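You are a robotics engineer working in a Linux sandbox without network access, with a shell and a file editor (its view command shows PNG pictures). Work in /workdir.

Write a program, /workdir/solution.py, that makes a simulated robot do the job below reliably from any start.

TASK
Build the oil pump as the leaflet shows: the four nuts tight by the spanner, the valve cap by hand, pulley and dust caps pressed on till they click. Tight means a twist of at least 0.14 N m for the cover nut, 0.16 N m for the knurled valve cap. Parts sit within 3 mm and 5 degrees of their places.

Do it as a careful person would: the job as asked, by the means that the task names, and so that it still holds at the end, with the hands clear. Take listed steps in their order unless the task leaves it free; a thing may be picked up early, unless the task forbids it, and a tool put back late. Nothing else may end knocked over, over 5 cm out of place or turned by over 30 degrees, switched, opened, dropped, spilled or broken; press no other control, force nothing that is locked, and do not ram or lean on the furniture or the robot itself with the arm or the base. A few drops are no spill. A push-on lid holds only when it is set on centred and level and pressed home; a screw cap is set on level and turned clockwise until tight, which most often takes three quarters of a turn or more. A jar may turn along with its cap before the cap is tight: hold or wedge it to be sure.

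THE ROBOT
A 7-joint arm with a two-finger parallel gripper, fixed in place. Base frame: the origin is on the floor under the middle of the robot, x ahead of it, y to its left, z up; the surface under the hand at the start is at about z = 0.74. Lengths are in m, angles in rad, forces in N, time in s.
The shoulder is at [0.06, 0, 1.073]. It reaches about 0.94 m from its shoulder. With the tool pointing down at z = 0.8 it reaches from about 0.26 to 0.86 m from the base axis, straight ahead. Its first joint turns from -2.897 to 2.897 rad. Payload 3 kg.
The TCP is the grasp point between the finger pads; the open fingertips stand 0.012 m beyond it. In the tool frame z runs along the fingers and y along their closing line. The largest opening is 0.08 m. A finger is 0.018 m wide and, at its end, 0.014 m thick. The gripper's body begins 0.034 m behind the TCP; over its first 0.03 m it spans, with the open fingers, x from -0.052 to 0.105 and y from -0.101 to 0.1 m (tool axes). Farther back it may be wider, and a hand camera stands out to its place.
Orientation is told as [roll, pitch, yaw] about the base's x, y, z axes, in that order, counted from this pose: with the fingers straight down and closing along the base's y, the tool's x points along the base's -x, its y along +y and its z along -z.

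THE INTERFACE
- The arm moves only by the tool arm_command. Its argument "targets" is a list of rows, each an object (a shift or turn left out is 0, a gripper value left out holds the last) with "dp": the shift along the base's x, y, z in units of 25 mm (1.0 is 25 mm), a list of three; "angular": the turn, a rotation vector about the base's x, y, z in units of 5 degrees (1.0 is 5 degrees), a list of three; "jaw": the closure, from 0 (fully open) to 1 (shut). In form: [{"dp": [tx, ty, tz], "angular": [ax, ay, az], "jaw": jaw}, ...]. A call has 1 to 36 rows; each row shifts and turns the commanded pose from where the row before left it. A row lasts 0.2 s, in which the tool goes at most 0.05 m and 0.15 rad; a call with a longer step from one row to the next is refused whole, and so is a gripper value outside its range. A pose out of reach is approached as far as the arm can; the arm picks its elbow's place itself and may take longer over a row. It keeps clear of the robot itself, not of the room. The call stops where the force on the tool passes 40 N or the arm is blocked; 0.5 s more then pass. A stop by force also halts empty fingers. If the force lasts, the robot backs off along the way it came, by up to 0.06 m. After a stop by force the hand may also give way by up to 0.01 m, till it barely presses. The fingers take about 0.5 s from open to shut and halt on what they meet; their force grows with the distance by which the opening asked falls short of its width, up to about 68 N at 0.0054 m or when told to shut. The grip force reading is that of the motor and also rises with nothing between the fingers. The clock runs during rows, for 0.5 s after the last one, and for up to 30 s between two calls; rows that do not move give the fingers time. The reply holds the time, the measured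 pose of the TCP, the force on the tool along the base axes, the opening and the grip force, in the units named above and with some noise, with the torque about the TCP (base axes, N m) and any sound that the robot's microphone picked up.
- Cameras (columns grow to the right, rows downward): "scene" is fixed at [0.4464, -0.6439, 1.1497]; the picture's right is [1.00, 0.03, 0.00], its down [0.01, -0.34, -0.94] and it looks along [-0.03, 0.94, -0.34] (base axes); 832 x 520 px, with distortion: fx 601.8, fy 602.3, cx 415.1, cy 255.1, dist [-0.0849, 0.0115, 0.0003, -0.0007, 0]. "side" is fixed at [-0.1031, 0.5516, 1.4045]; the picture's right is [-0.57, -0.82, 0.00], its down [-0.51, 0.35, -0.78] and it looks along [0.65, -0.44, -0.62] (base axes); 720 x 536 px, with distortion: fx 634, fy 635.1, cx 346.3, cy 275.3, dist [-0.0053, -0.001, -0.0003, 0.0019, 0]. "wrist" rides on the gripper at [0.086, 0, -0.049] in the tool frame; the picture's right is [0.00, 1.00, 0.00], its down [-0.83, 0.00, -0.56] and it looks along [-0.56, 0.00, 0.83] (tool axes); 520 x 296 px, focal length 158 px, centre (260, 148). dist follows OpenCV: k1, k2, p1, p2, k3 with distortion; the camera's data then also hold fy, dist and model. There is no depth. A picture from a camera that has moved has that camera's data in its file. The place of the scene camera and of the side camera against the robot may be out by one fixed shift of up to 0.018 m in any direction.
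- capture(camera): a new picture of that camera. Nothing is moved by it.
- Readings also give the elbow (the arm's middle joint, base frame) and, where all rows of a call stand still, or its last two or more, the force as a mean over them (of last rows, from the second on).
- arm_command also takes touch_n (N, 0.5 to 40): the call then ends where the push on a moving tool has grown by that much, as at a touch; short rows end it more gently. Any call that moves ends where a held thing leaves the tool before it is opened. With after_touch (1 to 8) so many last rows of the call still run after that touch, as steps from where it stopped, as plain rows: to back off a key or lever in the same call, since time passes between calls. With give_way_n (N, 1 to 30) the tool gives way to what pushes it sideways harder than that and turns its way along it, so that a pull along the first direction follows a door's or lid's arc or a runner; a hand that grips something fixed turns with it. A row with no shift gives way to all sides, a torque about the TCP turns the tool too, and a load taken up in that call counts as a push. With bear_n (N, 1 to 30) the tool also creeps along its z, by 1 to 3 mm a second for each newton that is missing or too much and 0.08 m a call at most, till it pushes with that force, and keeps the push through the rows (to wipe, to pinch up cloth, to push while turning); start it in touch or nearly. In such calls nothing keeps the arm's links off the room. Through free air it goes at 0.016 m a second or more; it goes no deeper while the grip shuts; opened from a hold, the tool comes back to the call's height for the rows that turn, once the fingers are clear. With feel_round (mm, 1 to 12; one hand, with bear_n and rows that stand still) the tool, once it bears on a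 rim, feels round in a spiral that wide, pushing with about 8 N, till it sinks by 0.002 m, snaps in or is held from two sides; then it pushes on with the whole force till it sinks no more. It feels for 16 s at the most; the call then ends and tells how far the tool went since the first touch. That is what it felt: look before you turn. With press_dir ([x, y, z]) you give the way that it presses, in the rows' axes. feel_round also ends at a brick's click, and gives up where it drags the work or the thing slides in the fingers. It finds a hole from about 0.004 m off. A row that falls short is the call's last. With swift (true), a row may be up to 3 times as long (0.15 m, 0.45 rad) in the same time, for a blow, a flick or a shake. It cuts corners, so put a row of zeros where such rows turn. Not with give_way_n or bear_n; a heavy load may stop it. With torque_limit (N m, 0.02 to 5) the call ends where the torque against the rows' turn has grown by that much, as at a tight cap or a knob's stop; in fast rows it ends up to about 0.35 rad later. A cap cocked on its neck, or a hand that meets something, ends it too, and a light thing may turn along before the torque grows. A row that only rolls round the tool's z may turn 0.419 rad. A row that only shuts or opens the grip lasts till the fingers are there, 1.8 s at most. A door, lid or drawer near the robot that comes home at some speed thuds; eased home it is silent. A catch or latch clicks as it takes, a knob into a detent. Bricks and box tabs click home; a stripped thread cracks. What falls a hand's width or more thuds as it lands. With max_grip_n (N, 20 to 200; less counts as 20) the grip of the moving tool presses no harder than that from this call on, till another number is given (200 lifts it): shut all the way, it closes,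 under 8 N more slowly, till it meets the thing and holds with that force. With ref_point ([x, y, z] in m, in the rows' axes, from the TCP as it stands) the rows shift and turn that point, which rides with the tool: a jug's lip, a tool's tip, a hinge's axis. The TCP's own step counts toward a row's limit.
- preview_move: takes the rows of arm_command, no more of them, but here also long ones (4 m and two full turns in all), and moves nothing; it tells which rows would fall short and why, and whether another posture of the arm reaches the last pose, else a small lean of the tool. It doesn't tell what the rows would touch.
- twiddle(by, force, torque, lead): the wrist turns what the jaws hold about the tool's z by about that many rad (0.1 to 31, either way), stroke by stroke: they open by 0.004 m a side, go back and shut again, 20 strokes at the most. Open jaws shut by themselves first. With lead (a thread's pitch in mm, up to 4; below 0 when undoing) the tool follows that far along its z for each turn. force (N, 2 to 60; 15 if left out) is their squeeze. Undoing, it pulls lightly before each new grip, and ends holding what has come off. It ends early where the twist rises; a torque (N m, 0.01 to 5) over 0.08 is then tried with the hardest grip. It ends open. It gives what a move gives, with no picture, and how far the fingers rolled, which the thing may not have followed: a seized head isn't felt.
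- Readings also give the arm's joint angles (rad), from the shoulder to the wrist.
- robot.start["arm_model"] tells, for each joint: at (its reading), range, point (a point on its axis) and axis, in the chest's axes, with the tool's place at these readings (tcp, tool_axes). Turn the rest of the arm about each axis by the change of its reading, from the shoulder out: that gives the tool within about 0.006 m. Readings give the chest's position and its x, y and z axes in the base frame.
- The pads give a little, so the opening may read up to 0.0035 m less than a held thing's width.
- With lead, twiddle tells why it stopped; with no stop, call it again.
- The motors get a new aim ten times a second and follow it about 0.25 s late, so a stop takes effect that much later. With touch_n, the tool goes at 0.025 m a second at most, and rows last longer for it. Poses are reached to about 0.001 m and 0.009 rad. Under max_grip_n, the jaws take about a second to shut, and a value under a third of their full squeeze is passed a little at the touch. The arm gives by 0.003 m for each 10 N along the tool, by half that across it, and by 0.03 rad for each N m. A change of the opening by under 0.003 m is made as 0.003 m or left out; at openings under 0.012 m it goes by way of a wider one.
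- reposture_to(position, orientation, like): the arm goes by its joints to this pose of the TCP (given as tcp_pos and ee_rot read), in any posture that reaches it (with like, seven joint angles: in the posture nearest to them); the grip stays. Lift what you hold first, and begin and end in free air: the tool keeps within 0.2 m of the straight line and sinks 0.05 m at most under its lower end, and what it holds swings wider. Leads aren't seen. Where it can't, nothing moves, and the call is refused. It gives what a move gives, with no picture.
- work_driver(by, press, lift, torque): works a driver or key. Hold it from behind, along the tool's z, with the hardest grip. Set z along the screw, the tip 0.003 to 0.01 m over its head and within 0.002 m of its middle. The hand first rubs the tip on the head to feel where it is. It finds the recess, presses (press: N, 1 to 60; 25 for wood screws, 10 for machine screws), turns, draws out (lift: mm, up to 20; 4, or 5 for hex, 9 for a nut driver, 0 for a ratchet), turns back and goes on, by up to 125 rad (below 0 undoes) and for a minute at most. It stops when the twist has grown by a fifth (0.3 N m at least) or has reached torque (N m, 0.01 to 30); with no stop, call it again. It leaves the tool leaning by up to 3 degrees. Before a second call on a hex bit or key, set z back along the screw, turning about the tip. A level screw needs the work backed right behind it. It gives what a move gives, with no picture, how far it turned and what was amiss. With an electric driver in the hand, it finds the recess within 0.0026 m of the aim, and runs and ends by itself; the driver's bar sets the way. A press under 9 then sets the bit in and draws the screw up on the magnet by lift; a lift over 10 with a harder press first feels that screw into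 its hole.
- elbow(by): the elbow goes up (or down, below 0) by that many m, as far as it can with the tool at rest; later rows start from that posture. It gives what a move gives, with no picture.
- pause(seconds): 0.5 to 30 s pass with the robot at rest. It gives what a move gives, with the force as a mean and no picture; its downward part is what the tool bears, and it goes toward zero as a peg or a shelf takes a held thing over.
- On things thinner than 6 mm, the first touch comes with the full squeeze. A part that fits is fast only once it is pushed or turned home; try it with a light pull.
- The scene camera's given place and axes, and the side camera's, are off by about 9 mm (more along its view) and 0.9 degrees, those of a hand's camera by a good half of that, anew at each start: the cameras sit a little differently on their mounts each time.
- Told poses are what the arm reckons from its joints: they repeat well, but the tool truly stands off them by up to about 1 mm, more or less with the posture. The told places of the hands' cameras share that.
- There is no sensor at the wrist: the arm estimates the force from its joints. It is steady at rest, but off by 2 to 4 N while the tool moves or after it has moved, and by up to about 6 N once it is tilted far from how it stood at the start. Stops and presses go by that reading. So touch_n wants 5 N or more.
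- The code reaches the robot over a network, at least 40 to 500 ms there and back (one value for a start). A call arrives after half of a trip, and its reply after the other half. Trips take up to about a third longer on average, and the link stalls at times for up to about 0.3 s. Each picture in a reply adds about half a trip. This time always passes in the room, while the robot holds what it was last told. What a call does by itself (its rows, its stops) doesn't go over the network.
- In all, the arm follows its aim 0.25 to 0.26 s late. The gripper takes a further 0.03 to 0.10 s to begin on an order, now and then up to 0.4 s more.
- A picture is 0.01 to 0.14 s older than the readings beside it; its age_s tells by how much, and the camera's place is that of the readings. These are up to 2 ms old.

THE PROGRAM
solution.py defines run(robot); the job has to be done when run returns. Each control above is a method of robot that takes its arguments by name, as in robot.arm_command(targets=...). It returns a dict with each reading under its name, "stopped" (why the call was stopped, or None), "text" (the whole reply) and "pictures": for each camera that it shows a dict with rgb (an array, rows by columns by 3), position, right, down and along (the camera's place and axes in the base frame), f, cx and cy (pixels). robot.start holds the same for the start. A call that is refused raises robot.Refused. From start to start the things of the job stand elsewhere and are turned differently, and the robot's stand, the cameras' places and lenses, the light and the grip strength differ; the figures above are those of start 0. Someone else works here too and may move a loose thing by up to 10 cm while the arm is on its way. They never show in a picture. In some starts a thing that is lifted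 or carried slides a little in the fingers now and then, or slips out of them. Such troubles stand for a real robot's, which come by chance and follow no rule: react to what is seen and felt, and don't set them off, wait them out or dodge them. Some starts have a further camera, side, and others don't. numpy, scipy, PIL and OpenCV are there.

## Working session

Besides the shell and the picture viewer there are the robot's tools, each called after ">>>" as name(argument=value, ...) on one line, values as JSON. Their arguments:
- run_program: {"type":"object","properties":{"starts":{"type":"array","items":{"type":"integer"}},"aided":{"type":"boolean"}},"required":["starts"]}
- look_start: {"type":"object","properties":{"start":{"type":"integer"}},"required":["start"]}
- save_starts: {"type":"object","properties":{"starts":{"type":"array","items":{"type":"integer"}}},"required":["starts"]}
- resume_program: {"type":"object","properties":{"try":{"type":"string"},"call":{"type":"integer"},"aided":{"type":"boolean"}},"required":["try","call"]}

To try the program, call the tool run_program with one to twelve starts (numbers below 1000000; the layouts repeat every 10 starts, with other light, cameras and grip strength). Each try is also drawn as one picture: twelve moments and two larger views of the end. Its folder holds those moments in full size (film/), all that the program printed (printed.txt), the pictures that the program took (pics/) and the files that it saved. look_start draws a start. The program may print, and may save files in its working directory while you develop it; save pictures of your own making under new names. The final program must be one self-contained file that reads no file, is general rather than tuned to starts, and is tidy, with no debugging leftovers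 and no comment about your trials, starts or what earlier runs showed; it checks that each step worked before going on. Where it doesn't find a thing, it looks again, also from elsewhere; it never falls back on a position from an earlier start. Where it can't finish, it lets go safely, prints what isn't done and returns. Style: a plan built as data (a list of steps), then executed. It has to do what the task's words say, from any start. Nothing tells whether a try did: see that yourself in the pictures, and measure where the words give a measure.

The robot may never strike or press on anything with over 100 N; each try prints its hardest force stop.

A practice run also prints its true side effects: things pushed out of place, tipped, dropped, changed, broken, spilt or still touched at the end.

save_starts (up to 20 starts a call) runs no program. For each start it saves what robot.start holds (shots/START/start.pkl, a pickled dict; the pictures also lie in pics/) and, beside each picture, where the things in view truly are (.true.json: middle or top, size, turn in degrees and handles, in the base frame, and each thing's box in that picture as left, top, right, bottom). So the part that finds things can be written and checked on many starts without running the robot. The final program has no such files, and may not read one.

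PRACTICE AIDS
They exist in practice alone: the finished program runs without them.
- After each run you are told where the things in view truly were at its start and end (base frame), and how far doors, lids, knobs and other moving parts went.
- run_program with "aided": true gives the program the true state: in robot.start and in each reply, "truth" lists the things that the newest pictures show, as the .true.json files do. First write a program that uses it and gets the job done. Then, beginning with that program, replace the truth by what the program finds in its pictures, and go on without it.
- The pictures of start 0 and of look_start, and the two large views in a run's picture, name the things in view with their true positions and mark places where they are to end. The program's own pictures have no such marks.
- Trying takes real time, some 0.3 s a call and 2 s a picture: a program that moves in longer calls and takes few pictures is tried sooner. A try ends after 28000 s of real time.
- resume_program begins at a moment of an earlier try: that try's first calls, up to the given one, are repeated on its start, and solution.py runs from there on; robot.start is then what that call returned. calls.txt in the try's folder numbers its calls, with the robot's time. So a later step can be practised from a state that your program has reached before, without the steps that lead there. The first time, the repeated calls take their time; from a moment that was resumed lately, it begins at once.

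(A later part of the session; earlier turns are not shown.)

```bash
cd /workdir && cat src/g_hand.py src/i_plan.py
```

```text
# ---------------------------------------------------------------- looking, taking and letting go

class Worker:
    """Finds things and handles them."""

    def __init__(self, robot, plan):
        self.robot, self.arm, self.eye = robot, Arm(robot), Eye()
        self.plan = plan
        self.bench = None
        self.held, self.hold = None, None

    def look(self):
        picture = self.robot.capture(camera='wrist')['pictures']['wrist']
        return View(self.eye, picture, self.arm.pose, self.arm.width)

    def outline(self, width):
        """Points on the hand and on what it holds."""
        return np.vstack([hand_points(width)] + ([carry(self.hold, self.held.shape.rims)] if self.held else []))

    def free_height(self, poses, width):
        """The least height, from that of the highest pose up, at which all the poses are well clear."""
        height, points = max(pose[2, 3] for pose in poses), self.outline(width)
        while self.bench and height < BENCH + 350 and self.bench.room(
                [at_height(pose, height - 10) for pose in poses], points).min() < 8:
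            height += 8
        return height

    def move(self, goal, width=None):
        """Goes to a pose over whatever is in the way."""
        if width is not None:
            self.arm.go(at_height(self.arm.aim, self.free_height([self.arm.aim], self.arm.width)))
        path = [self.arm.aim] + between(self.arm.aim, goal, 12, 0.1)
        if not self.arm.travel(goal, self.free_height(path, width or self.arm.width), width=width):
            raise Trouble(f'the arm was stopped on its way: {self.arm.stopped}')

    def look_from(self, pose):
        pose = within_reach(pose)
        self.move(at_height(pose, self.free_height([pose], self.arm.width)))
        return self.look()

    def look_at(self, pose, height, back=55.0, degrees=0.0):
        """A view of a place from a height over it, with the camera on the robot's side."""
        return self.look_from(frame(*pose[:2, 3], pose[2, 3] + height, bearing(pose) + rad(degrees)) @ frame(back))

    def spot_pump(self, view, centre, half, step):
        pump = Map([view], centre, half, half, step).search(PUMP, stances(PUMP, [BENCH], step), 1)[0]
        return fit([view], pump, (10, 10, 10, 0, 0, 0.1))

    def find_pump(self):
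        """Looks round from high up till the pump shows, then from close by to be sure."""
        for radius in (390, 520):
            for degrees in (20, 55, -15, 90, -50, -85):
                view = self.look_from(frame(*SHOULDER[:2], BENCH + 320, rad(degrees)) @ frame(radius))
                pump = self.spot_pump(view, view.hand @ frame(70), 300, 3.0)
                if pump.score > 0.4:
                    view = self.look_from(at_height(pump.pose, BENCH + 135) @ frame(0, 20, 0, np.pi / 2))
                    pump = self.spot_pump(view, pump.pose, 40, 1.5)
                    if pump.score > 0.47:
                        return Thing(PUMP, at_height(pump.pose, BENCH))
        raise Trouble('the pump is not to be seen')

    def calibrate(self, pump):
        """Finds where the camera sits on the hand, by looking at the pump from several sides."""
        views = []
        for degrees in (90, 65, 20, 115, 170, 220, 265):
            pose = pump.pose @ frame(0, 0, 125, rad(degrees)) @ frame(25)
            if abs(wrist(pose)) < rad(160):
                views.append(self.look_from(pose))
                fit(views, pump, (5, 5, 0, 0, 0, 0.05), reaches=(8, 6, 4, 3, 2) if len(views) == 1 else (4, 3, 2),
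                    mount_leeway=(6, 6, 6, 0.01, 0.01, 0.01))
        balance(views, pump)
        return views

    def survey(self, centre, half_x, half_y):
        """Views that cover a patch of the bench."""
        columns = span(70 - half_x, half_x - 70, 140)
        return [self.look_from(at_height(centre, BENCH + 125) @ frame(x, y, 0, np.pi / 2))
                for k, y in enumerate(span(half_y - 40, 100 - half_y, 100)) for x in columns[::(-1) ** k]]

    def look_round(self, step):
        """Finds the pump, the furniture and the parts."""
        self.bench = None
        pump = self.find_pump()
        close = self.calibrate(pump)
        views = self.survey(pump.pose @ frame(*AREA[:2]), *AREA[2:])
        fit(close + nearest_views(views, pump, 4), pump, (5, 5, 0, 0, 0, 0.05), reaches=(4, 3, 2, 1.5, 1.5),
            mount_leeway=(6, 6, 6, 0.02, 0.02, 0.02))
        if pump.score < 0.6:
            raise Trouble('the camera could not be set on the pump')
        self.bench = Bench(pump)
        self.bench.find_furniture(views)
        self.bench.take_stock(close + views, self.bench.on_pump(*AREA[:2]), *AREA[2:], self.missing())

    def missing(self):
        """The parts whose places are not known."""
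        parts = [step.shape for step in self.plan if step.shape]
        for thing in self.bench.loose + self.bench.built + [self.held] * bool(self.held):
            parts.remove(thing.shape)
        return parts

    def search(self, pose, half_x=130, half_y=130):
        """Looks for the missing parts round a place."""
        centre = frame(*pose[:2, 3], BENCH, yaw_of(self.bench.pump.pose))
        views = self.survey(centre, half_x, half_y)
        for thing in self.bench.doubtful(views, self.bench.loose):
            self.bench.loose.remove(thing)
        self.bench.take_stock(views, centre, half_x, half_y, self.missing())

    def visit(self, thing):
        """A view of a loose thing from above; if it has left its place, None after a search for it."""
        top = at_height(frame(*thing.middle), carry(thing.pose, thing.shape.rims)[:, 2].max())
        view = self.look_at(top, max(45, 2 * thing.shape.radius - 50), 70)
        if refit([view], thing, self.bench.besides(thing)).score > 0.4:
            return view
        print(f'the {thing.shape.name} has left its place')
        self.bench.loose.remove(thing)
        self.search(thing.pose)
        return None

    def unchanged(self, view):
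        """Whether the loose things in a view are still in their places; any doubt is looked into."""
        return all(self.visit(thing) for thing in self.bench.doubtful([view], self.bench.loose))

    def find(self, shape):
        """A loose thing of that kind and a fresh view of it."""
        for _ in range(4):
            if not any(thing.shape is shape for thing in self.bench.loose):
                self.search(self.bench.on_pump(*AREA[:2]), *AREA[2:])
            things = [thing for thing in self.bench.loose if thing.shape is shape]
            if not things:
                break
            thing = min(things, key=lambda thing: apart(thing.pose, self.bench.pump.pose))
            self.arm.straighten()
            view = self.visit(thing)
            if view and self.unchanged(view):
                return thing, view
        raise Trouble(f'no {shape.name} is to be seen')

    def take(self, thing, view, grasp):
        """Takes a thing up, after a last look from just above it."""
        grip = GRIPS[thing.shape]
        over = frame(z=self.depth(thing, thing.pose @ grasp) + 4)
        hover = frame(z=14) @ over @ thing.pose @ grasp
        self.move(hover, grip.opening)
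        last = self.look()
        if not self.unchanged(last):
            raise Trouble('things have been moved')
        if self.arm.pose is not last.hand:
            self.move(hover)
        refit([view, last], thing, self.bench.besides(thing))
        self.arm.settle(over @ thing.pose @ grasp, 0.5)
        if not self.arm.go(thing.pose @ grasp, step=4, touch_n=7, rest=1):
            raise Trouble(f'the fingers met something on their way to the {thing.shape.name}')
        hold = inverse(grasp)
        hold[[0, 2], 3] = (inverse(self.arm.pose) @ thing.pose)[[0, 2], 3]
        self.arm.go(width=0, max_grip_n=grip.force, rest=1, loaded=True)
        if not grip.width - 3.2 < self.arm.width < grip.width + 2.2:
            self.arm.go(width=grip.opening)
            raise Trouble(f'the fingers did not close well on the {thing.shape.name}')
        self.bench.loose.remove(thing)
        self.held, self.hold = thing, hold
        self.arm.rise(16, loaded=True)
        self.check_grip()

    @staticmethod
    def depth(thing, hand):
        """How far the fingertips reach down past the thing's top."""
        tips = carry(hand, [(-9, 0, -12), (9, 0, -12)])
        return max(carry(thing.pose, thing.shape.rims)[:, 2].max() - tips[:, 2].min(), 0)

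    def put_down(self):
        """Stands the held thing on a free spot of the bench."""
        thing, grasp = self.held, inverse(self.hold)
        thing.pose = self.arm.pose @ self.hold
        stood = stance(thing.shape, grasp)
        poses = [spot @ frame(z=0.4, yaw=rad(a)) @ stood @ grasp for spot in self.bench.free_spots(thing) for a in ANY_TURN]
        efforts = self.bench.effort(poses, hand_points(GRIPS[thing.shape].opening))
        efforts += [abs(wrist(pose) - wrist(self.arm.pose)) / 4 + k / 100 for k, pose in enumerate(poses)]
        goal = poses[efforts.argmin()]
        self.move(frame(z=10) @ goal)
        self.check_grip()
        self.arm.go(goal, step=2, touch_n=6, rest=1)
        self.let_go()
        thing.pose = frame(*thing.pose[:2, 3], BENCH, yaw_of(thing.pose))
        self.bench.loose.append(thing)

    def set_free(self, thing, view):
        """Moves a thing that is hemmed in or lies askew to where it can be taken properly."""
        self.take(thing, view, rough_grasp(self.bench, thing))
        self.put_down()

    def check_grip(self):
        if self.arm.width < GRIPS[self.held.shape].width - 3.5:
            raise Trouble(f'the {self.held.shape.name} has slipped out')

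    def check_hold(self):
        """Looks at how the thing sits in the fingers, and takes note if it has slid."""
        self.check_grip()
        view, shape = self.look(), self.held.shape
        guesses = [Thing(shape, view.hand @ frame(x, 0, z) @ turned(y=pitch) @ self.hold)
                   for x in range(-8, 9, 2) for z in (0, -3) for pitch in rad(np.arange(-10, 11, 2))]
        seen = best_fit([view], guesses, (2, 0.3, 2, 0.01, 0.05, 0.01), axes=view.hand)
        if shape is SPANNER and seen.score > 0.6:
            self.hold = inverse(view.hand) @ seen.pose
        return seen

    def let_go(self):
        """Opens the fingers where they are and lifts them clear."""
        thing, self.held = self.held, None
        thing.pose = self.arm.pose @ self.hold
        self.arm.go(width=GRIPS[thing.shape].opening, rest=1)
        self.arm.rise(self.depth(thing, self.arm.pose) + 8)
        return thing


# ---------------------------------------------------------------- the plan

PLAN = [
    Step('look round', Builder.look_round),
    Step('move parts out of the corners of the pump', Builder.clear_pump),
    *[Step('set in a bush', Builder.set_in, BUSH, (x, 0), 22, 40, 31) for x in (-15, 15)],
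    *[Step('set in a dowel', Builder.set_in, DOWEL, (x, 0), 28, 40, 28) for x in (-42, 42)],
    Step('set on the chamber', Builder.set_in, CHAMBER, (0, 0), 40, 83, 40, period=180),
    Step('set in the long gear', Builder.set_in, LONG_GEAR, (-15, 0), 27, 62, 27),
    Step('set in the short gear', Builder.set_in, SHORT_GEAR, (15, 0), 27, 62, 27, period=30),
    Step('lay on the gasket', Builder.set_in, GASKET, (0, 0), 60, 105, 62, period=180),
    Step('set on the cover', Builder.set_in, COVER, (0, 0), 62, 105, 62, period=360),
    *[Step('run down a nut', Builder.run_down, NUT, stud, 74.4, 83, 81.2, twist=45) for stud in STUDS],
    Step('take the spanner', Builder.take_spanner, SPANNER),
    *[Step('tighten a nut', Builder.tighten, place=stud) for stud in STUDS],
    Step('put the spanner back', Builder.return_spanner),
    Step('set in the piston', Builder.set_in, PISTON, VALVE, 20, 53, 45.5),
    Step('set in the spring', Builder.set_in, SPRING, VALVE, 36, 53, 40),
    Step('screw on the valve cap', Builder.screw_cap, VALVE_CAP, VALVE, 46, 59, 50.5, twist=45),
    Step('set in the shaft seal', Builder.set_in, SEAL, (-15, 0), 78, 105, 80),
    Step('press on the pulley', Builder.press_on, PULLEY, (-15, 0), 90, 105, 90),
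    *[Step('press on a dust cap', Builder.press_on, DUST_CAP, port, 29, 38, 29) for port in PORTS],
]
TRIES = 2


def carry_out(builder, step):
    """Tries a step till it is done, and tells whether it is."""
    for _ in range(TRIES):
        try:
            step.action(builder, step)
            return True
        except (Trouble, builder.robot.Refused) as trouble:
            print(f'{step.name}: {trouble}')
            builder.recover()
    return False


def run(robot):
    builder = Builder(robot, PLAN)
    for number, step in enumerate(PLAN):
        if not carry_out(builder, step):
            print('not done:', ', '.join(step.name for step in PLAN[number:][:1]))
            break
    else:
        print('the pump is built')
    builder.stand_clear()
```

```bash
cd /workdir && cat src/h_job.py; cat dev/rec.py dev/build.sh dev/log.sh dev/resume.sh dev/lib.py
```

```text
# ---------------------------------------------------------------- building

NUT_PITCH, CAP_PITCH = 1.25, 1.5
NUT_RUN = 5.5 * 2 * np.pi           # run down so far, a nut is still loose
CAP_RUN = 3.0 * 2 * np.pi
NUT_TORQUE, CAP_TORQUE = 0.7, 0.5   # N m as the arm reads them, its own friction included
JAW_HEIGHT = 80.0


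def jaw_path(lead=0.0):
    """Poses of the open jaw against a nut: one tip lands just past a corner, then the jaw swings on."""
    tip = [frame(x, y, 0, rad(degrees)) @ frame(-10.4, -6.75) for x, y, degrees in (
        (-12, 8.2, -14), (lead - 2.8, 8.2, -14), (lead - 2.8, 5.5, -14), (lead - 2.8, 5.5, -1), (0.5, 5.8, -1))]
    return tip + [frame(-1)]


class Builder(Worker):
    """Carries out the steps of the plan."""

    def built_at(self, step, shape):
        place = self.bench.on_pump(*step.place)
        return next((thing for thing in self.bench.built if thing.shape is shape and apart(thing.pose, place) < 5), None)

    def goal_of(self, step):
        """Where a part is let go; the second gear is turned so that its teeth fall between the first's."""
        goal = self.bench.on_pump(*step.place, step.release)
        if step.shape is SHORT_GEAR:
            mate = next(thing for thing in self.bench.built if thing.shape is LONG_GEAR)
            goal = goal @ frame(yaw=rad(15) - yaw_of(inverse(goal) @ mate.pose))
        return goal

    def hemmed_in(self):
        """The loose parts that will be out of the hand's reach once the pump has grown."""
        later, found = Bench(self.bench.pump), []
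        later.fixed = self.bench.fixed
        for step in self.plan:
            if step.seat:
                found += [thing for thing in self.bench.loose if thing.shape is step.shape and thing not in found
                          and apart(thing.pose, later.pump.pose) < 130
                          and not sound_grasp(later, thing, step, later.on_pump(*step.place, step.release))]
                later.built.append(Thing(step.shape, later.on_pump(*step.place, step.seat)))
        return found

    def clear_pump(self, step):
        for _ in range(8):
            things = self.hemmed_in()
            if not things:
                return
            view = self.visit(things[0])
            if view:
                self.set_free(things[0], view)

    def bring(self, step):
        """Fetches the step's part and holds it just over its place; returns the hand's pose for letting go."""
        for _ in range(3):
            thing, view = self.find(step.shape)
            choice = sound_grasp(self.bench, thing, step, self.goal_of(step))
            if choice:
                break
            self.set_free(thing, view)
        else:
            raise Trouble(f'there is no good hold on the {step.shape.name}')
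        grasp, goal = choice
        self.take(thing, view, grasp)
        over = frame(z=step.entry - step.release + 4)
        self.move(frame(z=8) @ over @ goal @ inverse(self.hold))
        self.check_hold()
        self.arm.settle(over @ goal @ inverse(self.hold))
        return goal @ inverse(self.hold)

    def lower(self, goal, slack=1.5, step=2.5):
        """Lowers the hand to a goal, feeling round for the hole wherever the part catches."""
        arm, depth = self.arm, goal[2, 3]
        for _ in range(5):
            if arm.go(goal, step=step, touch_n=6, loaded=True) or arm.height < depth + slack:
                return True
            caught = arm.height
            arm.bear(8, rest=3, feel_round=2)
            if arm.height < depth + slack or arm.height > caught - 1:
                break
            goal = at_height(arm.aim, depth)
        return arm.height < depth + slack

    def mesh(self, goal):
        """Turns a gear that sits on the other's teeth to and fro till it drops."""
        for degrees in (5, -10, 15, -20, 25, -30):
            self.arm.go(frame(z=1) @ self.arm.aim, frame(z=1) @ self.arm.aim @ frame(yaw=rad(degrees)), loaded=True)
            if self.arm.go(at_height(self.arm.aim, goal[2, 3]), step=2.5, touch_n=6, loaded=True):
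                break
            if self.arm.height < goal[2, 3] + 1.5:
                break
        return self.arm.height < goal[2, 3] + 1.5

    def inspect(self, step, thing):
        """Makes sure by two looks that a part sits in its place."""
        seat = self.bench.on_pump(*step.place, step.seat)
        top = at_height(seat, max(seat[2, 3] + thing.shape.height, BENCH + step.entry))
        views = [self.look_at(top, 40, 86), self.look_at(top, 40, 25)]
        thing.pose = frame(*seat[:3, 3], yaw_of(thing.pose))
        refit(views, thing, self.bench.besides(thing), up=2)
        if thing.score < 0.35 or np.linalg.norm(thing.pose[:3, 3] - seat[:3, 3]) > 2.5:
            raise Trouble(f'the {thing.shape.name} is not in its place')
        thing.pose[:3, 3] = seat[:3, 3]
        self.bench.built.append(thing)

    def set_in(self, step):
        goal = self.bring(step)
        if not self.lower(goal) and not (step.shape is SHORT_GEAR and self.mesh(goal)):
            raise Trouble(f'the {step.shape.name} does not go in')
        self.inspect(step, self.let_go())

    def press_on(self, step):
        goal = self.bring(step)
        self.arm.sounds.clear()
        self.lower(goal, slack=step.entry - step.release - 3, step=1.5)
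        for force in (10, 15, 20, 25, 30):
            if not any('snap' in sound or 'click' in sound for sound in self.arm.sounds):
                self.arm.bear(force)
        if not self.arm.sounds:
            raise Trouble(f'the {step.shape.name} did not click')
        self.inspect(step, self.let_go())

    def start_thread(self, step, pitch):
        """Sets a part on its thread, gives it a first short turn and tries it with a light pull."""
        arm, goal, angle = self.arm, self.bring(step), rad(step.twist)
        for feel in (0, 2, 3):
            arm.go(frame(z=-3) @ goal, step=1.2, touch_n=6, loaded=True)
            if feel or arm.height > goal[2, 3] + 2.5:
                arm.bear(8, rest=3, feel_round=feel or 2)
            axis = frame(*(arm.pose @ self.hold)[:3, 3])
            arm.go(axis @ frame(z=-pitch * angle / (2 * np.pi), yaw=-angle) @ inverse(axis) @ arm.pose, loaded=True)
            on = arm.pose
            if not arm.go(frame(z=6) @ on, step=1, touch_n=6, loaded=True) and arm.height < on[2, 3] + 2:
                arm.go(on, loaded=True)
                return angle
            arm.settle(frame(z=step.entry - step.release + 4) @ goal)
        raise Trouble(f'the {step.shape.name} does not take the thread')

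    def window(self, axis, width):
        """The widest range of turns, from high to low, in which the open hand has room on an upright axis."""
        middle = bearing(axis) + np.pi / 4
        yaws = middle + rad(np.arange(150, -151, -3))
        free = self.bench.room([frame(*axis[:3, 3], yaw) for yaw in yaws], hand_points(width)) > 1.8
        ends = np.flatnonzero(np.diff(np.r_[0, free, 0])).reshape(-1, 2)
        if not len(ends):
            raise Trouble('the fingers have no room to turn')
        first, last = max(ends, key=lambda run: min(run[1] - run[0], 80) - abs(run.mean() - 50) / 100)
        return yaws[first], yaws[last - 1]

    def wind(self, step, thing, heights, angle, pitch, period, force, **options):
        """Turns a part clockwise stroke by stroke; returns what was left of the angle at a stop."""
        arm, opening = self.arm, GRIPS[thing.shape].opening
        axes = [self.bench.on_pump(*step.place, height) for height in heights]
        windows = [(*self.window(frame(z=-pitch / 2) @ axis, opening), axis) for axis in axes]
        high, low, axis = max(windows, key=lambda window: (window[0] - window[1]) // rad(70))
        yaw = yaw_of(arm.pose)
        for stroke in range(60):
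            start = high - (high - yaw) % period
            sweep = min(start - low, angle, np.pi)
            pose = frame(*axis[:3, 3], start)
            if stroke == 0:
                self.move(frame(z=22) @ pose)
                arm.settle(frame(z=10) @ pose, 0.5)
                arm.go(pose, step=4, touch_n=7)
            else:
                arm.go(pose, width=opening, turn=0.4)
            if arm.stopped:
                raise Trouble(f'the fingers met something at the {thing.shape.name}')
            arm.go(width=0, max_grip_n=force, loaded=True)
            arm.go(pose @ frame(z=-pitch * sweep / (2 * np.pi), yaw=-sweep), loaded=True, **options)
            yaw = yaw_of(arm.pose) if arm.stopped else start - sweep
            angle -= (start - yaw + 0.1) % (2 * np.pi) - 0.1
            thing.pose = frame(*thing.pose[:3, 3], yaw + np.pi / 2)
            if arm.stopped or angle < 0.01:
                break
        stopped = arm.stopped
        arm.go(width=opening, rest=1)
        arm.rise(20)
        return angle if stopped else None

    def run_down(self, step):
        """Runs a nut down its stud by hand, short of the cover."""
        angle = NUT_RUN - self.start_thread(step, NUT_PITCH)
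        nut = self.let_go()
        self.wind(step, nut, (89.5, 93.8), angle, NUT_PITCH, rad(60), 20, turn=0.4)
        self.inspect(step, nut)

    def screw_cap(self, step):
        """Turns the valve cap by hand till it is tight."""
        angle = CAP_RUN - self.start_thread(step, CAP_PITCH)
        cap = self.let_go()
        left = self.wind(step, cap, (63.0,), angle + np.pi, CAP_PITCH, 1e-6, 200, turn=0.12, torque_limit=CAP_TORQUE)
        if left is None or left > 1.5 * np.pi:
            raise Trouble('the valve cap did not come tight')
        self.inspect(step, cap)

    def take_spanner(self, step):
        spanner, view = self.find(SPANNER)
        self.take(spanner, view, frame(z=10))

    def with_jaw(self, jaw):
        """The hand's pose that puts the spanner's open jaw at a pose."""
        return jaw @ inverse(JAW) @ inverse(self.hold)

    def sight_nut(self, nut):
        """Looks past the spanner at how a nut is turned."""
        view = self.look_from(frame(*nut.pose[:2, 3], nut.pose[2, 3] + 55, bearing(nut.pose)) @ frame(75, 35))
        guesses = [Thing(NUT, nut.pose @ frame(yaw=rad(degrees))) for degrees in range(0, 60, 10)]
        seen = best_fit([view], guesses, (0.5, 0.5, 0.5, 0, 0, 0.2), self.bench.besides(nut))
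        if seen.score > 0.5:
            nut.pose = frame(*nut.pose[:3, 3], yaw_of(seen.pose))
        return seen

    def choose_corner(self, nut):
        """The corner of a nut from which the spanner can go on and turn farthest, and how far."""
        points, best = self.outline(self.arm.width), (0, None, 0)
        x, y, _ = carry(inverse(self.hold @ JAW), points).T
        points = points[(x < 9) | (np.hypot(x, y) > 15)]
        sweeps = rad(np.arange(0, 271, 6))
        for k in range(6):
            corner = frame(*nut.pose[:2, 3], BENCH + JAW_HEIGHT, yaw_of(nut.pose) + rad(30 + 60 * k))
            on = self.bench.effort([self.with_jaw(corner @ pose) for pose in jaw_path()], points, nut)
            round_ = [self.bench.effort([self.with_jaw(corner @ frame(yaw=-sweep) @ frame(back)) for sweep in sweeps], points, nut)
                      for back in (-1, -16)]
            free = np.cumprod(np.maximum(*round_) < 4).sum()
            if on.max() < 4 and free > best[0]:
                best = free, corner, sweeps[free - 1]
        if best[0] < 6:
            raise Trouble('the spanner has no room at the nut')
        return best[1:]

    def twist_on(self, nut):
        """The torque with which a nut holds against the clockwise turn."""
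        lever = (self.arm.pose[:3, 3] - nut.pose[:3, 3]) / 1000
        return self.arm.torque[2] + np.cross(lever, self.arm.force)[2]

    def fit_spanner(self, nut, lead):
        """Slides the open jaw onto a nut; returns where it sits and how far it can turn."""
        self.sight_nut(nut)
        corner, room = self.choose_corner(nut)
        first, *path = [corner @ pose for pose in jaw_path(lead)]
        self.move(frame(z=20) @ self.with_jaw(first))
        self.check_hold()
        self.arm.settle(self.with_jaw(first), 0.8)
        for jaw in path:
            self.arm.go(self.with_jaw(jaw), step=2.5, turn=0.04, rest=2, loaded=True)
            if np.linalg.norm(self.arm.force) > 9:
                self.arm.go(self.with_jaw(first), step=3, loaded=True)
                self.arm.rise(20)
                return corner, 0
        return corner, room

    def tighten(self, step):
        arm, nut = self.arm, self.built_at(step, NUT)
        leads = [0.0, 0.5, -0.5]
        for _ in range(9):
            corner, room = self.fit_spanner(nut, leads[0])
            if not room:
                leads.append(leads.pop(0))
                continue
            twists = [0.0, 0.0]
            for sweep in np.arange(rad(6), room + 0.01, rad(6)):
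                arm.go(self.with_jaw(corner @ frame(yaw=-sweep) @ frame(-1)), turn=0.06, rest=2, loaded=True)
                twists.append(self.twist_on(nut))
                if np.mean(twists[-3:]) > NUT_TORQUE:
                    break
            eased = corner @ frame(yaw=rad(5) - sweep)
            nut.pose = frame(*nut.pose[:3, 3], yaw_of(eased) - rad(30))
            arm.go(self.with_jaw(eased @ frame(-1)), turn=0.05, loaded=True)
            arm.go(self.with_jaw(eased @ frame(-16)), step=3)
            arm.rise(20)
            if np.mean(twists[-3:]) > NUT_TORQUE:
                return
        raise Trouble('the nut does not come tight')

    def return_spanner(self, step):
        rest = self.held.pose
        self.move(frame(z=15) @ rest @ inverse(self.hold))
        self.check_hold()
        self.arm.go(frame(z=0.3) @ rest @ inverse(self.hold), step=2, touch_n=6)
        self.bench.loose.append(self.let_go())

    def recover(self):
        """Gets the hand empty and clear after a trouble, and looks for what it has lost."""
        arm, thing = self.arm, self.held
        if thing and arm.width > GRIPS[thing.shape].width - 3.5:
            if thing.shape is not SPANNER:
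                self.put_down()
            return
        self.held = None
        arm.rise(30)
        if thing:
            self.search(arm.pose)

    def stand_clear(self):
        self.arm.go(within_reach(at_height(self.arm.aim, BENCH + 220)))




# ---- dev recorder
import pickle as _pk, time as _tm, traceback as _tb, sys as _sys
_RESUME=None; _UNTIL=999
_dbg=open('dbg.txt','w',buffering=1)
def _say(*a): print(f'[{_rec.n} t{_rec.t:.0f}]',*a,file=_dbg)
_print=print
def print(*a,**k):
    _print(*a,**k)
    if not k: _say('PRINT',*a)
class _Rec:
    def __init__(s, robot):
        s._r=robot; s.start=robot.start; s.Refused=robot.Refused; s.log=[('start',{},s._slim(robot.start))]; s.n=0; s.t=0; s.truth=[]
    def _slim(s,r):
        d={k:v for k,v in r.items() if k not in('pictures','arm_model')}
        p=(r.get('pictures') or {}).get('wrist')
        if p: d['png']=cv2.imencode('.png',p['rgb'])[1]; d['lens']={k:p[k] for k in('f','cx','cy')}
        return d
    def __getattr__(s,name):
        f=getattr(s._r,name)
        def g(**k):
            r=f(**k); s.log.append((name,k,s._slim(r))); s.n+=1; s.t=r.get('t',s.t)
            if name=='capture': s.truth=r.get('truth') or []
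            if r.get('stopped') or r.get('heard') or any(q.startswith('out of') for q in r):
                _say('   stop:',(r.get('stopped') or '').replace('the force on the tool changed by as much as was asked','touch').split('; the comm')[0][:150],r.get('heard') or '',[q for q in r if q.startswith('out of')] or '','z%.1f'%(r['tcp_pos'][2]*1000-740),r['contact_force'],'w%.1f'%(r['gripper_width']*1000))
            return r
        return g
def _f(T):
    w=Rotation.from_matrix((frame(yaw=-yaw_of(T))@T)[:3,:3]).as_rotvec(degrees=True)
    return f'({T[0,3]:.1f},{T[1,3]:.1f},{T[2,3]:.1f}|{np.degrees(yaw_of(T)):.1f}'+(f'|{w[0]:.1f},{w[1]:.1f})' if abs(w).max()>.2 else ')')
def _true(t):
    L=[u for u in _rec.truth if t.shape.name.split()[0] in u['name'] and t.shape.name.split()[-1] in u['name']]
    if not L: return ''
    u=min(L,key=lambda u:np.linalg.norm(np.array(u['centre'])*1000-t.middle))
    return f"true-seen {(np.array(u['centre'])*1000-t.middle).round(1).tolist()} dyaw {np.degrees(wrap(rad(u['yaw'])-yaw_of(t.pose),t.shape.period or 1e-9)):.1f} tilt {u['tilt']}"
def _wrap(cls,name,after):
    f=getattr(cls,name)
    def g(s,*a,**k):
        r=None
        try:
            r=f(s,*a,**k); return r
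        finally:
            try: after(s,r,*a,**k)
            except Exception as e: _say('dbg',name,repr(e))
    setattr(cls,name,g)
_P=lambda s,T:_f(inverse(s.bench.pump.pose)@T)
_SH={v.name:v for v in list(globals().values()) if isinstance(v,Shape)}
class _Pk(_pk.Pickler):
    def persistent_id(s,o):
        if isinstance(o,Shape): return o.name
    def reducer_override(s,o):
        return NotImplemented
def _plain(o):
    if isinstance(o,Thing): return ('Thing',o.shape.name,o.pose,o.score)
    if isinstance(o,list): return [_plain(x) for x in o]
    return o
def _unplain(o):
    if isinstance(o,tuple) and o and isinstance(o[0],str) and o[0]=='Thing': return Thing(_SH[o[1]],o[2],o[3])
    if isinstance(o,list): return [_unplain(x) for x in o]
    return o
def _state(b):
    return dict(mount=b.eye.mount,white=b.eye.white,aim=b.arm.aim,bench={k:_plain(v) for k,v in vars(b.bench).items()},
                own={k:_plain(v) for k,v in vars(b).items() if k not in('robot','arm','eye','bench','plan')})
_carry=carry_out; _k=[0]
def carry_out(b,step):
    k=_k[0]; _k[0]+=1
    if _RESUME:
        S=_pk.load(open(_RESUME,'rb'))
        if k<S['k']: return True
        if k==S['k']:
            b.eye.mount=S['mount']; b.eye.white=S['white']; b.arm.aim=S['aim']; b.bench=Bench(None); _rec.n=S['n']
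            for q,v in S['bench'].items(): setattr(b.bench,q,_unplain(v))
            b.bench.pump=b.bench.fixed[0]
            for q,v in S['own'].items(): setattr(b,q,_unplain(v))
    if k>=_UNTIL: raise SystemExit
    if b.bench: _pk.dump(dict(_state(b),k=k,n=_rec.n),open(f'state_{k}.pkl','wb'))
    _say(f'== {k} {step.name} {step.place} cpu {_tm.process_time():.0f}')
    return _carry(b,step)
_run=run
def run(robot):
    global _rec
    _rec=_Rec(robot); t0=_tm.time()
    try: _run(_rec)
    except SystemExit: pass
    except Exception: print(_tb.format_exc()[-700:])
    finally: _pk.dump(_rec.log,open('rec.pkl','wb')); _say('end real',round(_tm.time()-t0))
_wrap(Worker,'look_round',lambda s,r,*a:_say('pump',_f(s.bench.pump.pose),'mount',(s.eye.mount-MOUNT)[:3,3].round(1),'missing',[q.name for q in s.missing()],'worst',min((round(t.score,2),t.shape.name) for t in s.bench.loose)))
_wrap(Worker,'search',lambda s,r,*a:_say('searched',_P(s,a[0]),'missing',[q.name for q in s.missing()]))
_wrap(Worker,'find',lambda s,r,*a:_say('found',_P(s,r[0].pose),f'{r[0].score:.2f}',_true(r[0])))
_wrap(Worker,'take',lambda s,r,t,*a:_say('took',_P(s,t.pose),f'{t.score:.2f}',_true(t),'hand',_P(s,s.arm.pose),'hold',_f(s.hold),f'w{s.arm.width:.1f}'))
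def _truehand(s,t):
    L=[u for u in _rec.truth if t.shape.name.split()[0] in u['name'] and t.shape.name.split()[-1] in u['name']]
    if not L: return ''
    u=min(L,key=lambda u:np.linalg.norm(np.array(u['centre'])*1000-t.middle)); e=Thing(t.shape,s.arm.pose@s.hold)
    return f"TRUE in hand {(s.arm.pose[:3,:3].T@(np.array(u['centre'])*1000-e.middle)).round(1).tolist()} dyaw {np.degrees(wrap(rad(u['yaw'])-yaw_of(e.pose),t.shape.period or 1e-9)):.1f} tilt {u['tilt']}"
def _hs(s,r):
    e=Thing(r.shape,s.arm.pose@s.hold); R=s.arm.pose[:3,:3].T
    _say('hold seen',(R@(r.middle-e.middle)).round(1).tolist(),np.degrees(R@turn_between(e.pose,r.pose)).round(1).tolist(),f'{r.score:.2f}',_truehand(s,r),f'w{s.arm.width:.1f}',_f(s.hold) if r.shape is SPANNER else '')
_wrap(Worker,'check_hold',_hs)
_wrap(Builder,'sight_nut',lambda s,r,*a:_say('nut',_P(s,r.pose),f'{r.score:.2f}',_true(r)))
_wrap(Builder,'lower',lambda s,r,*a,**k:_say('lowered',r,_P(s,s.arm.pose@s.hold),s.arm.force))
_wrap(Builder,'inspect',lambda s,r,st,t:_say('inspect',_P(s,t.pose),f'{t.score:.2f}',_true(t)))
_wrap(Builder,'window',lambda s,r,*a:_say('window',np.degrees(np.array(r)-yaw_of(s.bench.pump.pose)).round()))
_wrap(Builder,'wind',lambda s,r,*a,**k:_say('wound',r))
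_wrap(Builder,'choose_corner',lambda s,r,*a:_say('corner',_P(s,r[0]),np.degrees(r[1]).round(),_true(a[0])))
_wrap(Builder,'twist_on',lambda s,r,*a:_dbg.write(f'{r:.2f} '))

_sg=sound_grasp
def sound_grasp(b,t,st,goal):
    r=_sg(b,t,st,goal); I=inverse(b.pump.pose)
    if b.loose: _say('grasp',r and (_f(I@t.pose@r[0])+' -> '+_f(I@r[1]@r[0])))
    return r
_wrap(Worker,'put_down',lambda s,r:_say('put down',_P(s,s.bench.loose[-1].pose),'hand',_P(s,s.arm.pose)))
_wrap(Builder,'fit_spanner',lambda s,r,*a:_say('SPANNER ON' if r[1] else 'SPANNER JAM'))
#!/bin/bash
cd /workdir; if [ "$1" = final ]; then cat src/*.py > solution.py; else cat src/*.py dev/rec.py $@ > solution.py; fi; python3 -m py_compile solution.py && wc -l solution.py; rm -rf __pycache__
#!/bin/bash
# usage: dev/log.sh RUN FROMSTEP TOSTEP
awk -v a=$2 -v b=${3:-99} '/\] == /{for(i=1;i<=NF;i++)if($i=="==")k=$(i+1)} k>=a&&k<=b' /workdir/runs/$1/dbg.txt | sed 's/true-seen/Δ/; s/dyaw -\?0.0 //; s/ tilt 0//; s/stopped in //' | cut -c1-${W:-230}
#!/bin/bash
# usage: dev/resume.sh RUN STEP [UNTIL]
cd /workdir; echo "_RESUME='/workdir/runs/$1/state_$2.pkl'; _UNTIL=${3:-999}" > /tmp/res.py; dev/build.sh /tmp/res.py $4
python3 -c "import pickle;print('call',pickle.load(open('runs/$1/state_$2.pkl','rb'))['n'])"
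import sys,glob,pickle,time,json; sys.path.insert(0,'/workdir/dev')
_src=''.join(open(f).read() for f in sorted(glob.glob('/workdir/src/*.py')))
open('/tmp/sol_lib.py','w').write(_src); sys.path.insert(0,'/tmp')
from sol_lib import *
from util import sheet
np.set_printoptions(precision=2,suppress=True,linewidth=200)
def hand_of(r):
    T=np.eye(4); T[:3,:3]=Rotation.from_euler('xyz',r['ee_rot']).as_matrix(); T[:3,3]=np.array(r['tcp_pos'])*1000; return T
def show(view,things,sc=2,crop=None,others=()):
    im=np.clip(view.raw**(1/2.2)*128,0,255).astype(np.uint8); im=cv2.resize(im,None,fx=sc,fy=sc,interpolation=cv2.INTER_CUBIC)
    for t in things:
        P,uv,_=view.edges(t,others)
        for q in (uv+.5)*sc-.5: cv2.circle(im,(int(q[0]*16),int(q[1]*16)),12,(255,0,255),-1,cv2.LINE_AA,4)
    if crop:
        c=((view.project(carry(things[0].pose,[0,0,things[0].shape.height*.7]))+.5)*sc).astype(int)
        im=cv2.getRectSubPix(im,(crop,crop),(float(c[0]),float(c[1])))
    return im
def fmt(T): return f'({T[0,3]:.1f},{T[1,3]:.1f},{T[2,3]:.1f},{np.degrees(yaw_of(T)):.1f})'
NAMES={'bronze bush':'BUSH','dowel pin':'DOWEL','shaft seal':'SEAL','gear chamber':'CHAMBER','copper gasket':'GASKET','pump cover':'COVER','long-shaft gear':'LONG_GEAR','short-shaft gear':'SHORT_GEAR','valve piston':'PISTON','valve spring':'SPRING','cover nut':'NUT','valve cap':'VALVE_CAP','pulley':'PULLEY','dust cap':'DUST_CAP','spanner':'SPANNER'}
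def shape_of(n):
    for k,v in NAMES.items():
        if k in n: return globals()[v]
def views_of(run,eye,first=0):
    L=pickle.load(open(run+'/rec.pkl','rb')); out=[]
    for i,(name,k,r) in enumerate(L):
        if 'tcp_pos' in r: last=r
        if 'png' in r and i>=first and name=='capture':
            v=View(eye,dict(r['lens'],rgb=cv2.imdecode(r['png'],1)),hand_of(last),last['gripper_width']*1000); v.truth=r.get('truth') or []; v.call=i; v.t=last['t']; out.append(v)
    return out
def survey_of(s):
    run=f'runs/031_start{s}'; P,M,n=pickle.load(open(run+'/cal.pkl','rb')); eye=Eye(M)
    V=views_of(run,eye); T=[]
    for v in V:
        for t in v.truth:
            if not any(t['name']==u['name'] and np.allclose(t['centre'],u['centre'],atol=.003) for u in T): T.append(t)
    return Thing(PUMP,P),eye,[v for v in V if v.call<n],[v for v in V if v.call>=n],T
def thing_of(t):
    sh=shape_of(t['name'])
    if sh is None: return None
    c=np.array(t['centre'])*1000; z=t['foot_top_z'][0]*1000
    if t['tilt']>170: z=t['foot_top_z'][0]*1000
    return Thing(sh,frame(c[0],c[1],z,rad(t['yaw'])))
SH={v.name:v for v in list(globals().values()) if isinstance(v,Shape)}
def world_of(s):
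    L,M,W=pickle.load(open(f'/workdir/dev/worlds/world{s}.pkl','rb')); T=[Thing(SH[n],p) for n,p in L]
    b=Builder.__new__(Builder); b.bench=Bench(T[0]); b.bench.fixed=T[:4]; b.bench.loose=T[4:]; b.held=None; b.eye=Eye(M,W); b.plan=PLAN
    return b
def unplain(o):
    if isinstance(o,tuple) and o and isinstance(o[0],str) and o[0]=='Thing': return Thing(SH[o[1]],o[2],o[3])
    if isinstance(o,list): return [unplain(x) for x in o]
    return o
def state_of(run,k):
    S=pickle.load(open(f'runs/{run}/state_{k}.pkl','rb')); b=Builder.__new__(Builder); b.eye=Eye(S['mount'],S['white']); b.bench=Bench(None)
    for q,v in S['bench'].items(): setattr(b.bench,q,unplain(v))
    b.bench.pump=b.bench.fixed[0]; b.plan=PLAN
    for q,v in S['own'].items(): setattr(b,q,unplain(v))
    L=pickle.load(open(f'runs/{run}/rec.pkl','rb')); n0=min(pickle.load(open(f,'rb'))['n'] for f in glob.glob(f'runs/{run}/state_*.pkl')) if L[0][2]['t']>0 else 0
    return b,{v.call+n0:v for v in views_of('runs/'+run,b.eye)}
def save(ims,cols=2):
    h=max(i.shape[0] for i in ims); w=max(i.shape[1] for i in ims); ims=[np.pad(i,((0,h-i.shape[0]),(0,w-i.shape[1]),(0,0))) for i in ims]
    ims+=[ims[0]*0]*(-len(ims)%cols)
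    cv2.imwrite('/workdir/v/a.png',np.vstack([np.hstack(ims[i:i+cols]) for i in range(0,len(ims),cols)])[...,::-1])
```

```bash
cd /workdir; ls runs | tail -20; df -h /workdir | tail -1; free -m; nproc
```

```text
031_start19
032_start30
033_start30
034_start30
035_start30
036_start30
037_start30
038_start30
039_start30
040_start30
041_start30
042_start30
043_start31
043_start32
044_start33
044_start34
044_start35
044_start36
044_start37
044_start38
/dev/vda        252G  2.7G   79G   4% /
               total        used        free      shared  buff/cache   available
Mem:            3984         347        3582          13         275        3636
Swap:              0           0           0
2
```

View /workdir/start0/pics/000_scene.png

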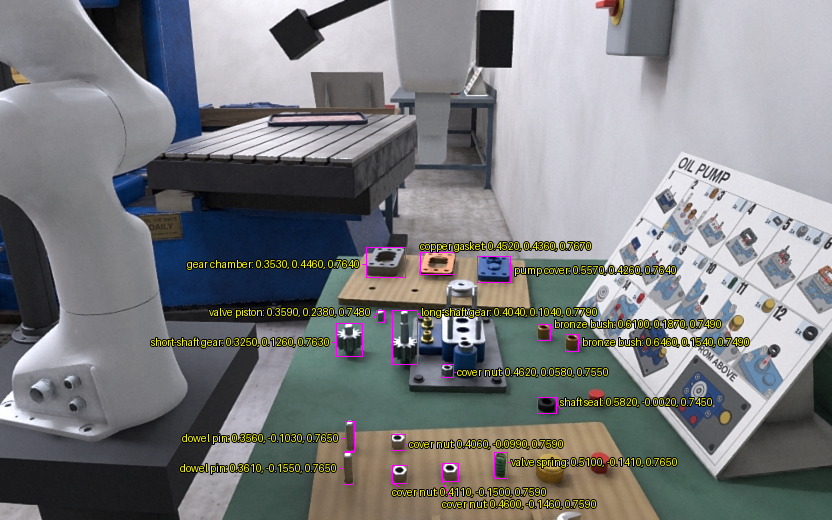

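```bash
cd /workdir && W=200 dev/log.sh 044_start36 9 11; echo ...; W=200 dev/log.sh 044_start36 21; ls runs/044_start36 runs/044_start36/film; grep '==' runs/044_start36/dbg.txt | cut -c1-70
```

```text
[230 t407] == 9 lay on the gasket (0, 0) cpu 112
[232 t411] found (-279.7,-49.2,26.0|6.1) 1.00 Δ [-0.2, 0.5, 0.0]
[232 t411] grasp (-279.7,-49.2,36.6|-173.9|0.0,-12.0) -> (0.0,0.0,72.6|180.0|0.0,-12.0)
[241 t428] took (-279.7,-49.1,26.0|6.1) 0.92 Δ [-0.3, 0.5, 0.0] dyaw -0.1 hand (-279.6,-49.0,52.5|-173.6|-0.2,-11.9) hold (-2.1,0.0,-9.8|-180.0|-0.0,-12.0) w57.3
[243 t431] hold seen [0.1, -0.0, -0.5] [0.2, -0.1, -0.3] 0.86 TRUE in hand [0.6, -0.4, -0.5] dyaw -0.1 w57.3 
[248 t444]    stop: row 19: touch   z73.8 [0.6, -1.5, 0.8] w57.3
[249 t448]    stop: row 3: the force on the tool passed its limit at 40 N (the readings are from after the stop)   z73.4 [2.1, -0.9, 1.1] w57.3
[249 t448] lowered True (-0.4,-0.1,63.4|-0.2|0.5,-0.4) [-0.28 -2.03  7.38]
[255 t456] inspect (0.0,0.0,60.0|-0.3) 0.88 Δ [0.4, 0.8, 0.0] dyaw 0.3
[255 t456] == 10 set on the cover (0, 0) cpu 113
[257 t460] found (-291.1,54.6,14.0|6.2) 1.05 Δ [0.4, 0.2, -0.5] dyaw -0.1
[257 t460] grasp (-291.1,54.6,29.6|-173.8|-0.0,-12.0) -> (0.0,0.0,77.6|180.0|0.0,-12.0)
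[267 t477] took (-291.0,54.9,14.0|6.3) 0.81 Δ [0.1, 0.0, -0.5] dyaw -0.2 hand (-290.7,53.8,43.7|-173.6|0.3,-11.8) hold (-3.5,0.0,-16.0|-180.0|-0.0,-12.0) w57.7
[269 t481] hold seen [0.6, -0.1, -0.5] [0.3, -0.1, -0.2] 0.47 TRUE in hand [0.3, -0.5, 0.0] dyaw 0.1 w57.7 
[274 t493] lowered True (-0.7,0.1,62.2|0.0|0.1,-0.3) [ 0.  -1.1 -3.2]
[280 t502] inspect (0.0,0.0,62.0|-0.4) 1.02 Δ [-0.6, -0.2, -0.5] dyaw 0.5
[280 t502] == 11 run down a nut (42, 19) cpu 114
[282 t505] found (93.8,-28.3,10.0|15.8) 1.24 Δ [0.3, 0.2, -0.5] dyaw -0.7
[282 t505] grasp (93.8,-28.3,26.9|105.8|0.0,-22.0) -> (42.0,19.0,98.1|165.0|-0.0,-22.0)
[289 t517] took (93.9,-28.3,10.0|16.1) 0.58 Δ [0.2, 0.3, -0.5] dyaw -1.0 hand (94.2,-28.4,42.2|105.9|0.1,-21.9) hold (-6.6,0.0,-15.3|-90.0|-22.0,0.0) w12.2
[291 t521] hold seen [0.2, 0.0, -0.2] [0.0, 0.5, -0.0] 1.29 TRUE in hand [-0.0, -0.3, -0.3] dyaw -1.0 w12.2 
[296 t530]    stop: row 8: touch   z98.0 [1.4, -0.4, 0.4] w12.2
[298 t534]    stop: row 4: touch   z97.9 [-0.3, 0.5, -1.1] w12.2
[301 t539] window [261. 171.]
[301 t539] window [294.  -6.]
[339 t630] wound None
[343 t634] inspect (42.0,19.0,74.4|-165.5) 1.04 Δ [0.3, 0.1, 0.1] dyaw 0.6
...
[979 t1822] == 21 set in the piston (81.7, 0) cpu 123
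[981 t1825] found (101.9,68.0,0.0|0.0) 1.17 Δ [0.3, 0.9, 0.0]
[981 t1825] grasp (101.9,68.0,21.0|90.0) -> (81.7,0.0,66.5|150.0)
[991 t1841] took (101.9,68.2,0.0|0.0) 0.88 Δ [0.2, 0.8, 0.0] hand (101.5,68.0,36.7|90.1) hold (0.3,0.0,-20.2|-90.0) w10.7
[993 t1844] hold seen [1.9, 0.0, 0.1] [-0.0, 0.8, -0.0] 0.96 TRUE in hand [0.6, -0.4, 0.3] w10.7 
[995 t1848]    stop: row 4: touch   z72.1 [2.6, -2.7, 1.2] w10.7
[996 t1855]    stop: row 3: it sank and bears again, or is held from two sides   z66.4 [2.3, 0.6, 1.3] w10.7
[996 t1855] lowered True (82.7,-0.9,46.2|60.5|1.0,-0.4) [ 1.65 -1.61  8.27]
[1002 t1863] inspect (81.7,0.0,20.0|60.5) 0.00 Δ [-0.3, 0.6, 0.0]
[1002 t1863] PRINT set in the piston: the piston is not in its place
[1051 t1930] searched (15.0,-10.0,0.0|0.0) missing ['piston', 'seal']
[1051 t1930] dbg find TypeError("'NoneType' object is not subscriptable")
[1051 t1930] PRINT set in the piston: no piston is to be seen
[1052 t1935] PRINT not done: set in the piston
[1053 t1936] end real 2502
runs/044_start36:
calls.txt
dbg.txt
film
film.png
pics
printed.txt
rec.pkl
solution.py
state_1.pkl
state_10.pkl
state_11.pkl
state_12.pkl
state_13.pkl
state_14.pkl
state_15.pkl
state_16.pkl
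state_17.pkl
state_18.pkl
state_19.pkl
state_2.pkl
state_20.pkl
state_21.pkl
state_3.pkl
state_4.pkl
state_5.pkl
state_6.pkl
state_7.pkl
state_8.pkl
state_9.pkl

runs/044_start36/film:
00_0s.png
01_48s.png
02_128s.png
03_190s.png
04_297s.png
05_457s.png
06_696s.png
07_904s.png
08_1114s.png
09_1301s.png
10_1602s.png
11_1936s.png
[0 t0] == 0 look round (0, 0) cpu 0
[68 t86] == 1 move parts out of the corners of the pump (0, 0) cpu 105
[84 t153] == 2 set in a bush (-15, 0) cpu 109
[105 t193] == 3 set in a bush (15, 0) cpu 109
[127 t230] == 4 set in a dowel (-42, 0) cpu 110
[149 t266] == 5 set in a dowel (42, 0) cpu 110
[171 t301] == 6 set on the chamber (0, 0) cpu 111
[191 t339] == 7 set in the long gear (-15, 0) cpu 111
[211 t374] == 8 set in the short gear (15, 0) cpu 112
[230 t407] == 9 lay on the gasket (0, 0) cpu 112
[255 t456] == 10 set on the cover (0, 0) cpu 113
[280 t502] == 11 run down a nut (42, 19) cpu 114
[343 t634] == 12 run down a nut (-42, -19) cpu 114
[475 t861] == 13 run down a nut (-42, 19) cpu 115
[600 t1082] == 14 run down a nut (42, -19) cpu 116
[663 t1214] == 15 take the spanner (0, 0) cpu 116
[673 t1232] == 16 tighten a nut (42, 19) cpu 116
-0.24 -0.16 -0.11 0.17 0.30 0.21 0.32 0.25 0.60 0.79 0.93 [736 t1353] 
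0.82 0.76 0.60 [815 t1500] == 18 tighten a nut (-42, 19) cpu 119
-0.05 0.01 0.03 0.09 0.41 0.36 0.47 0.64 0.76 0.94 [908 t1686] == 19 t
0.09 0.15 0.06 0.28 0.29 0.13 0.22 0.31 0.18 0.47 0.54 0.64 0.58 0.79 
[979 t1822] == 21 set in the piston (81.7, 0) cpu 123
```

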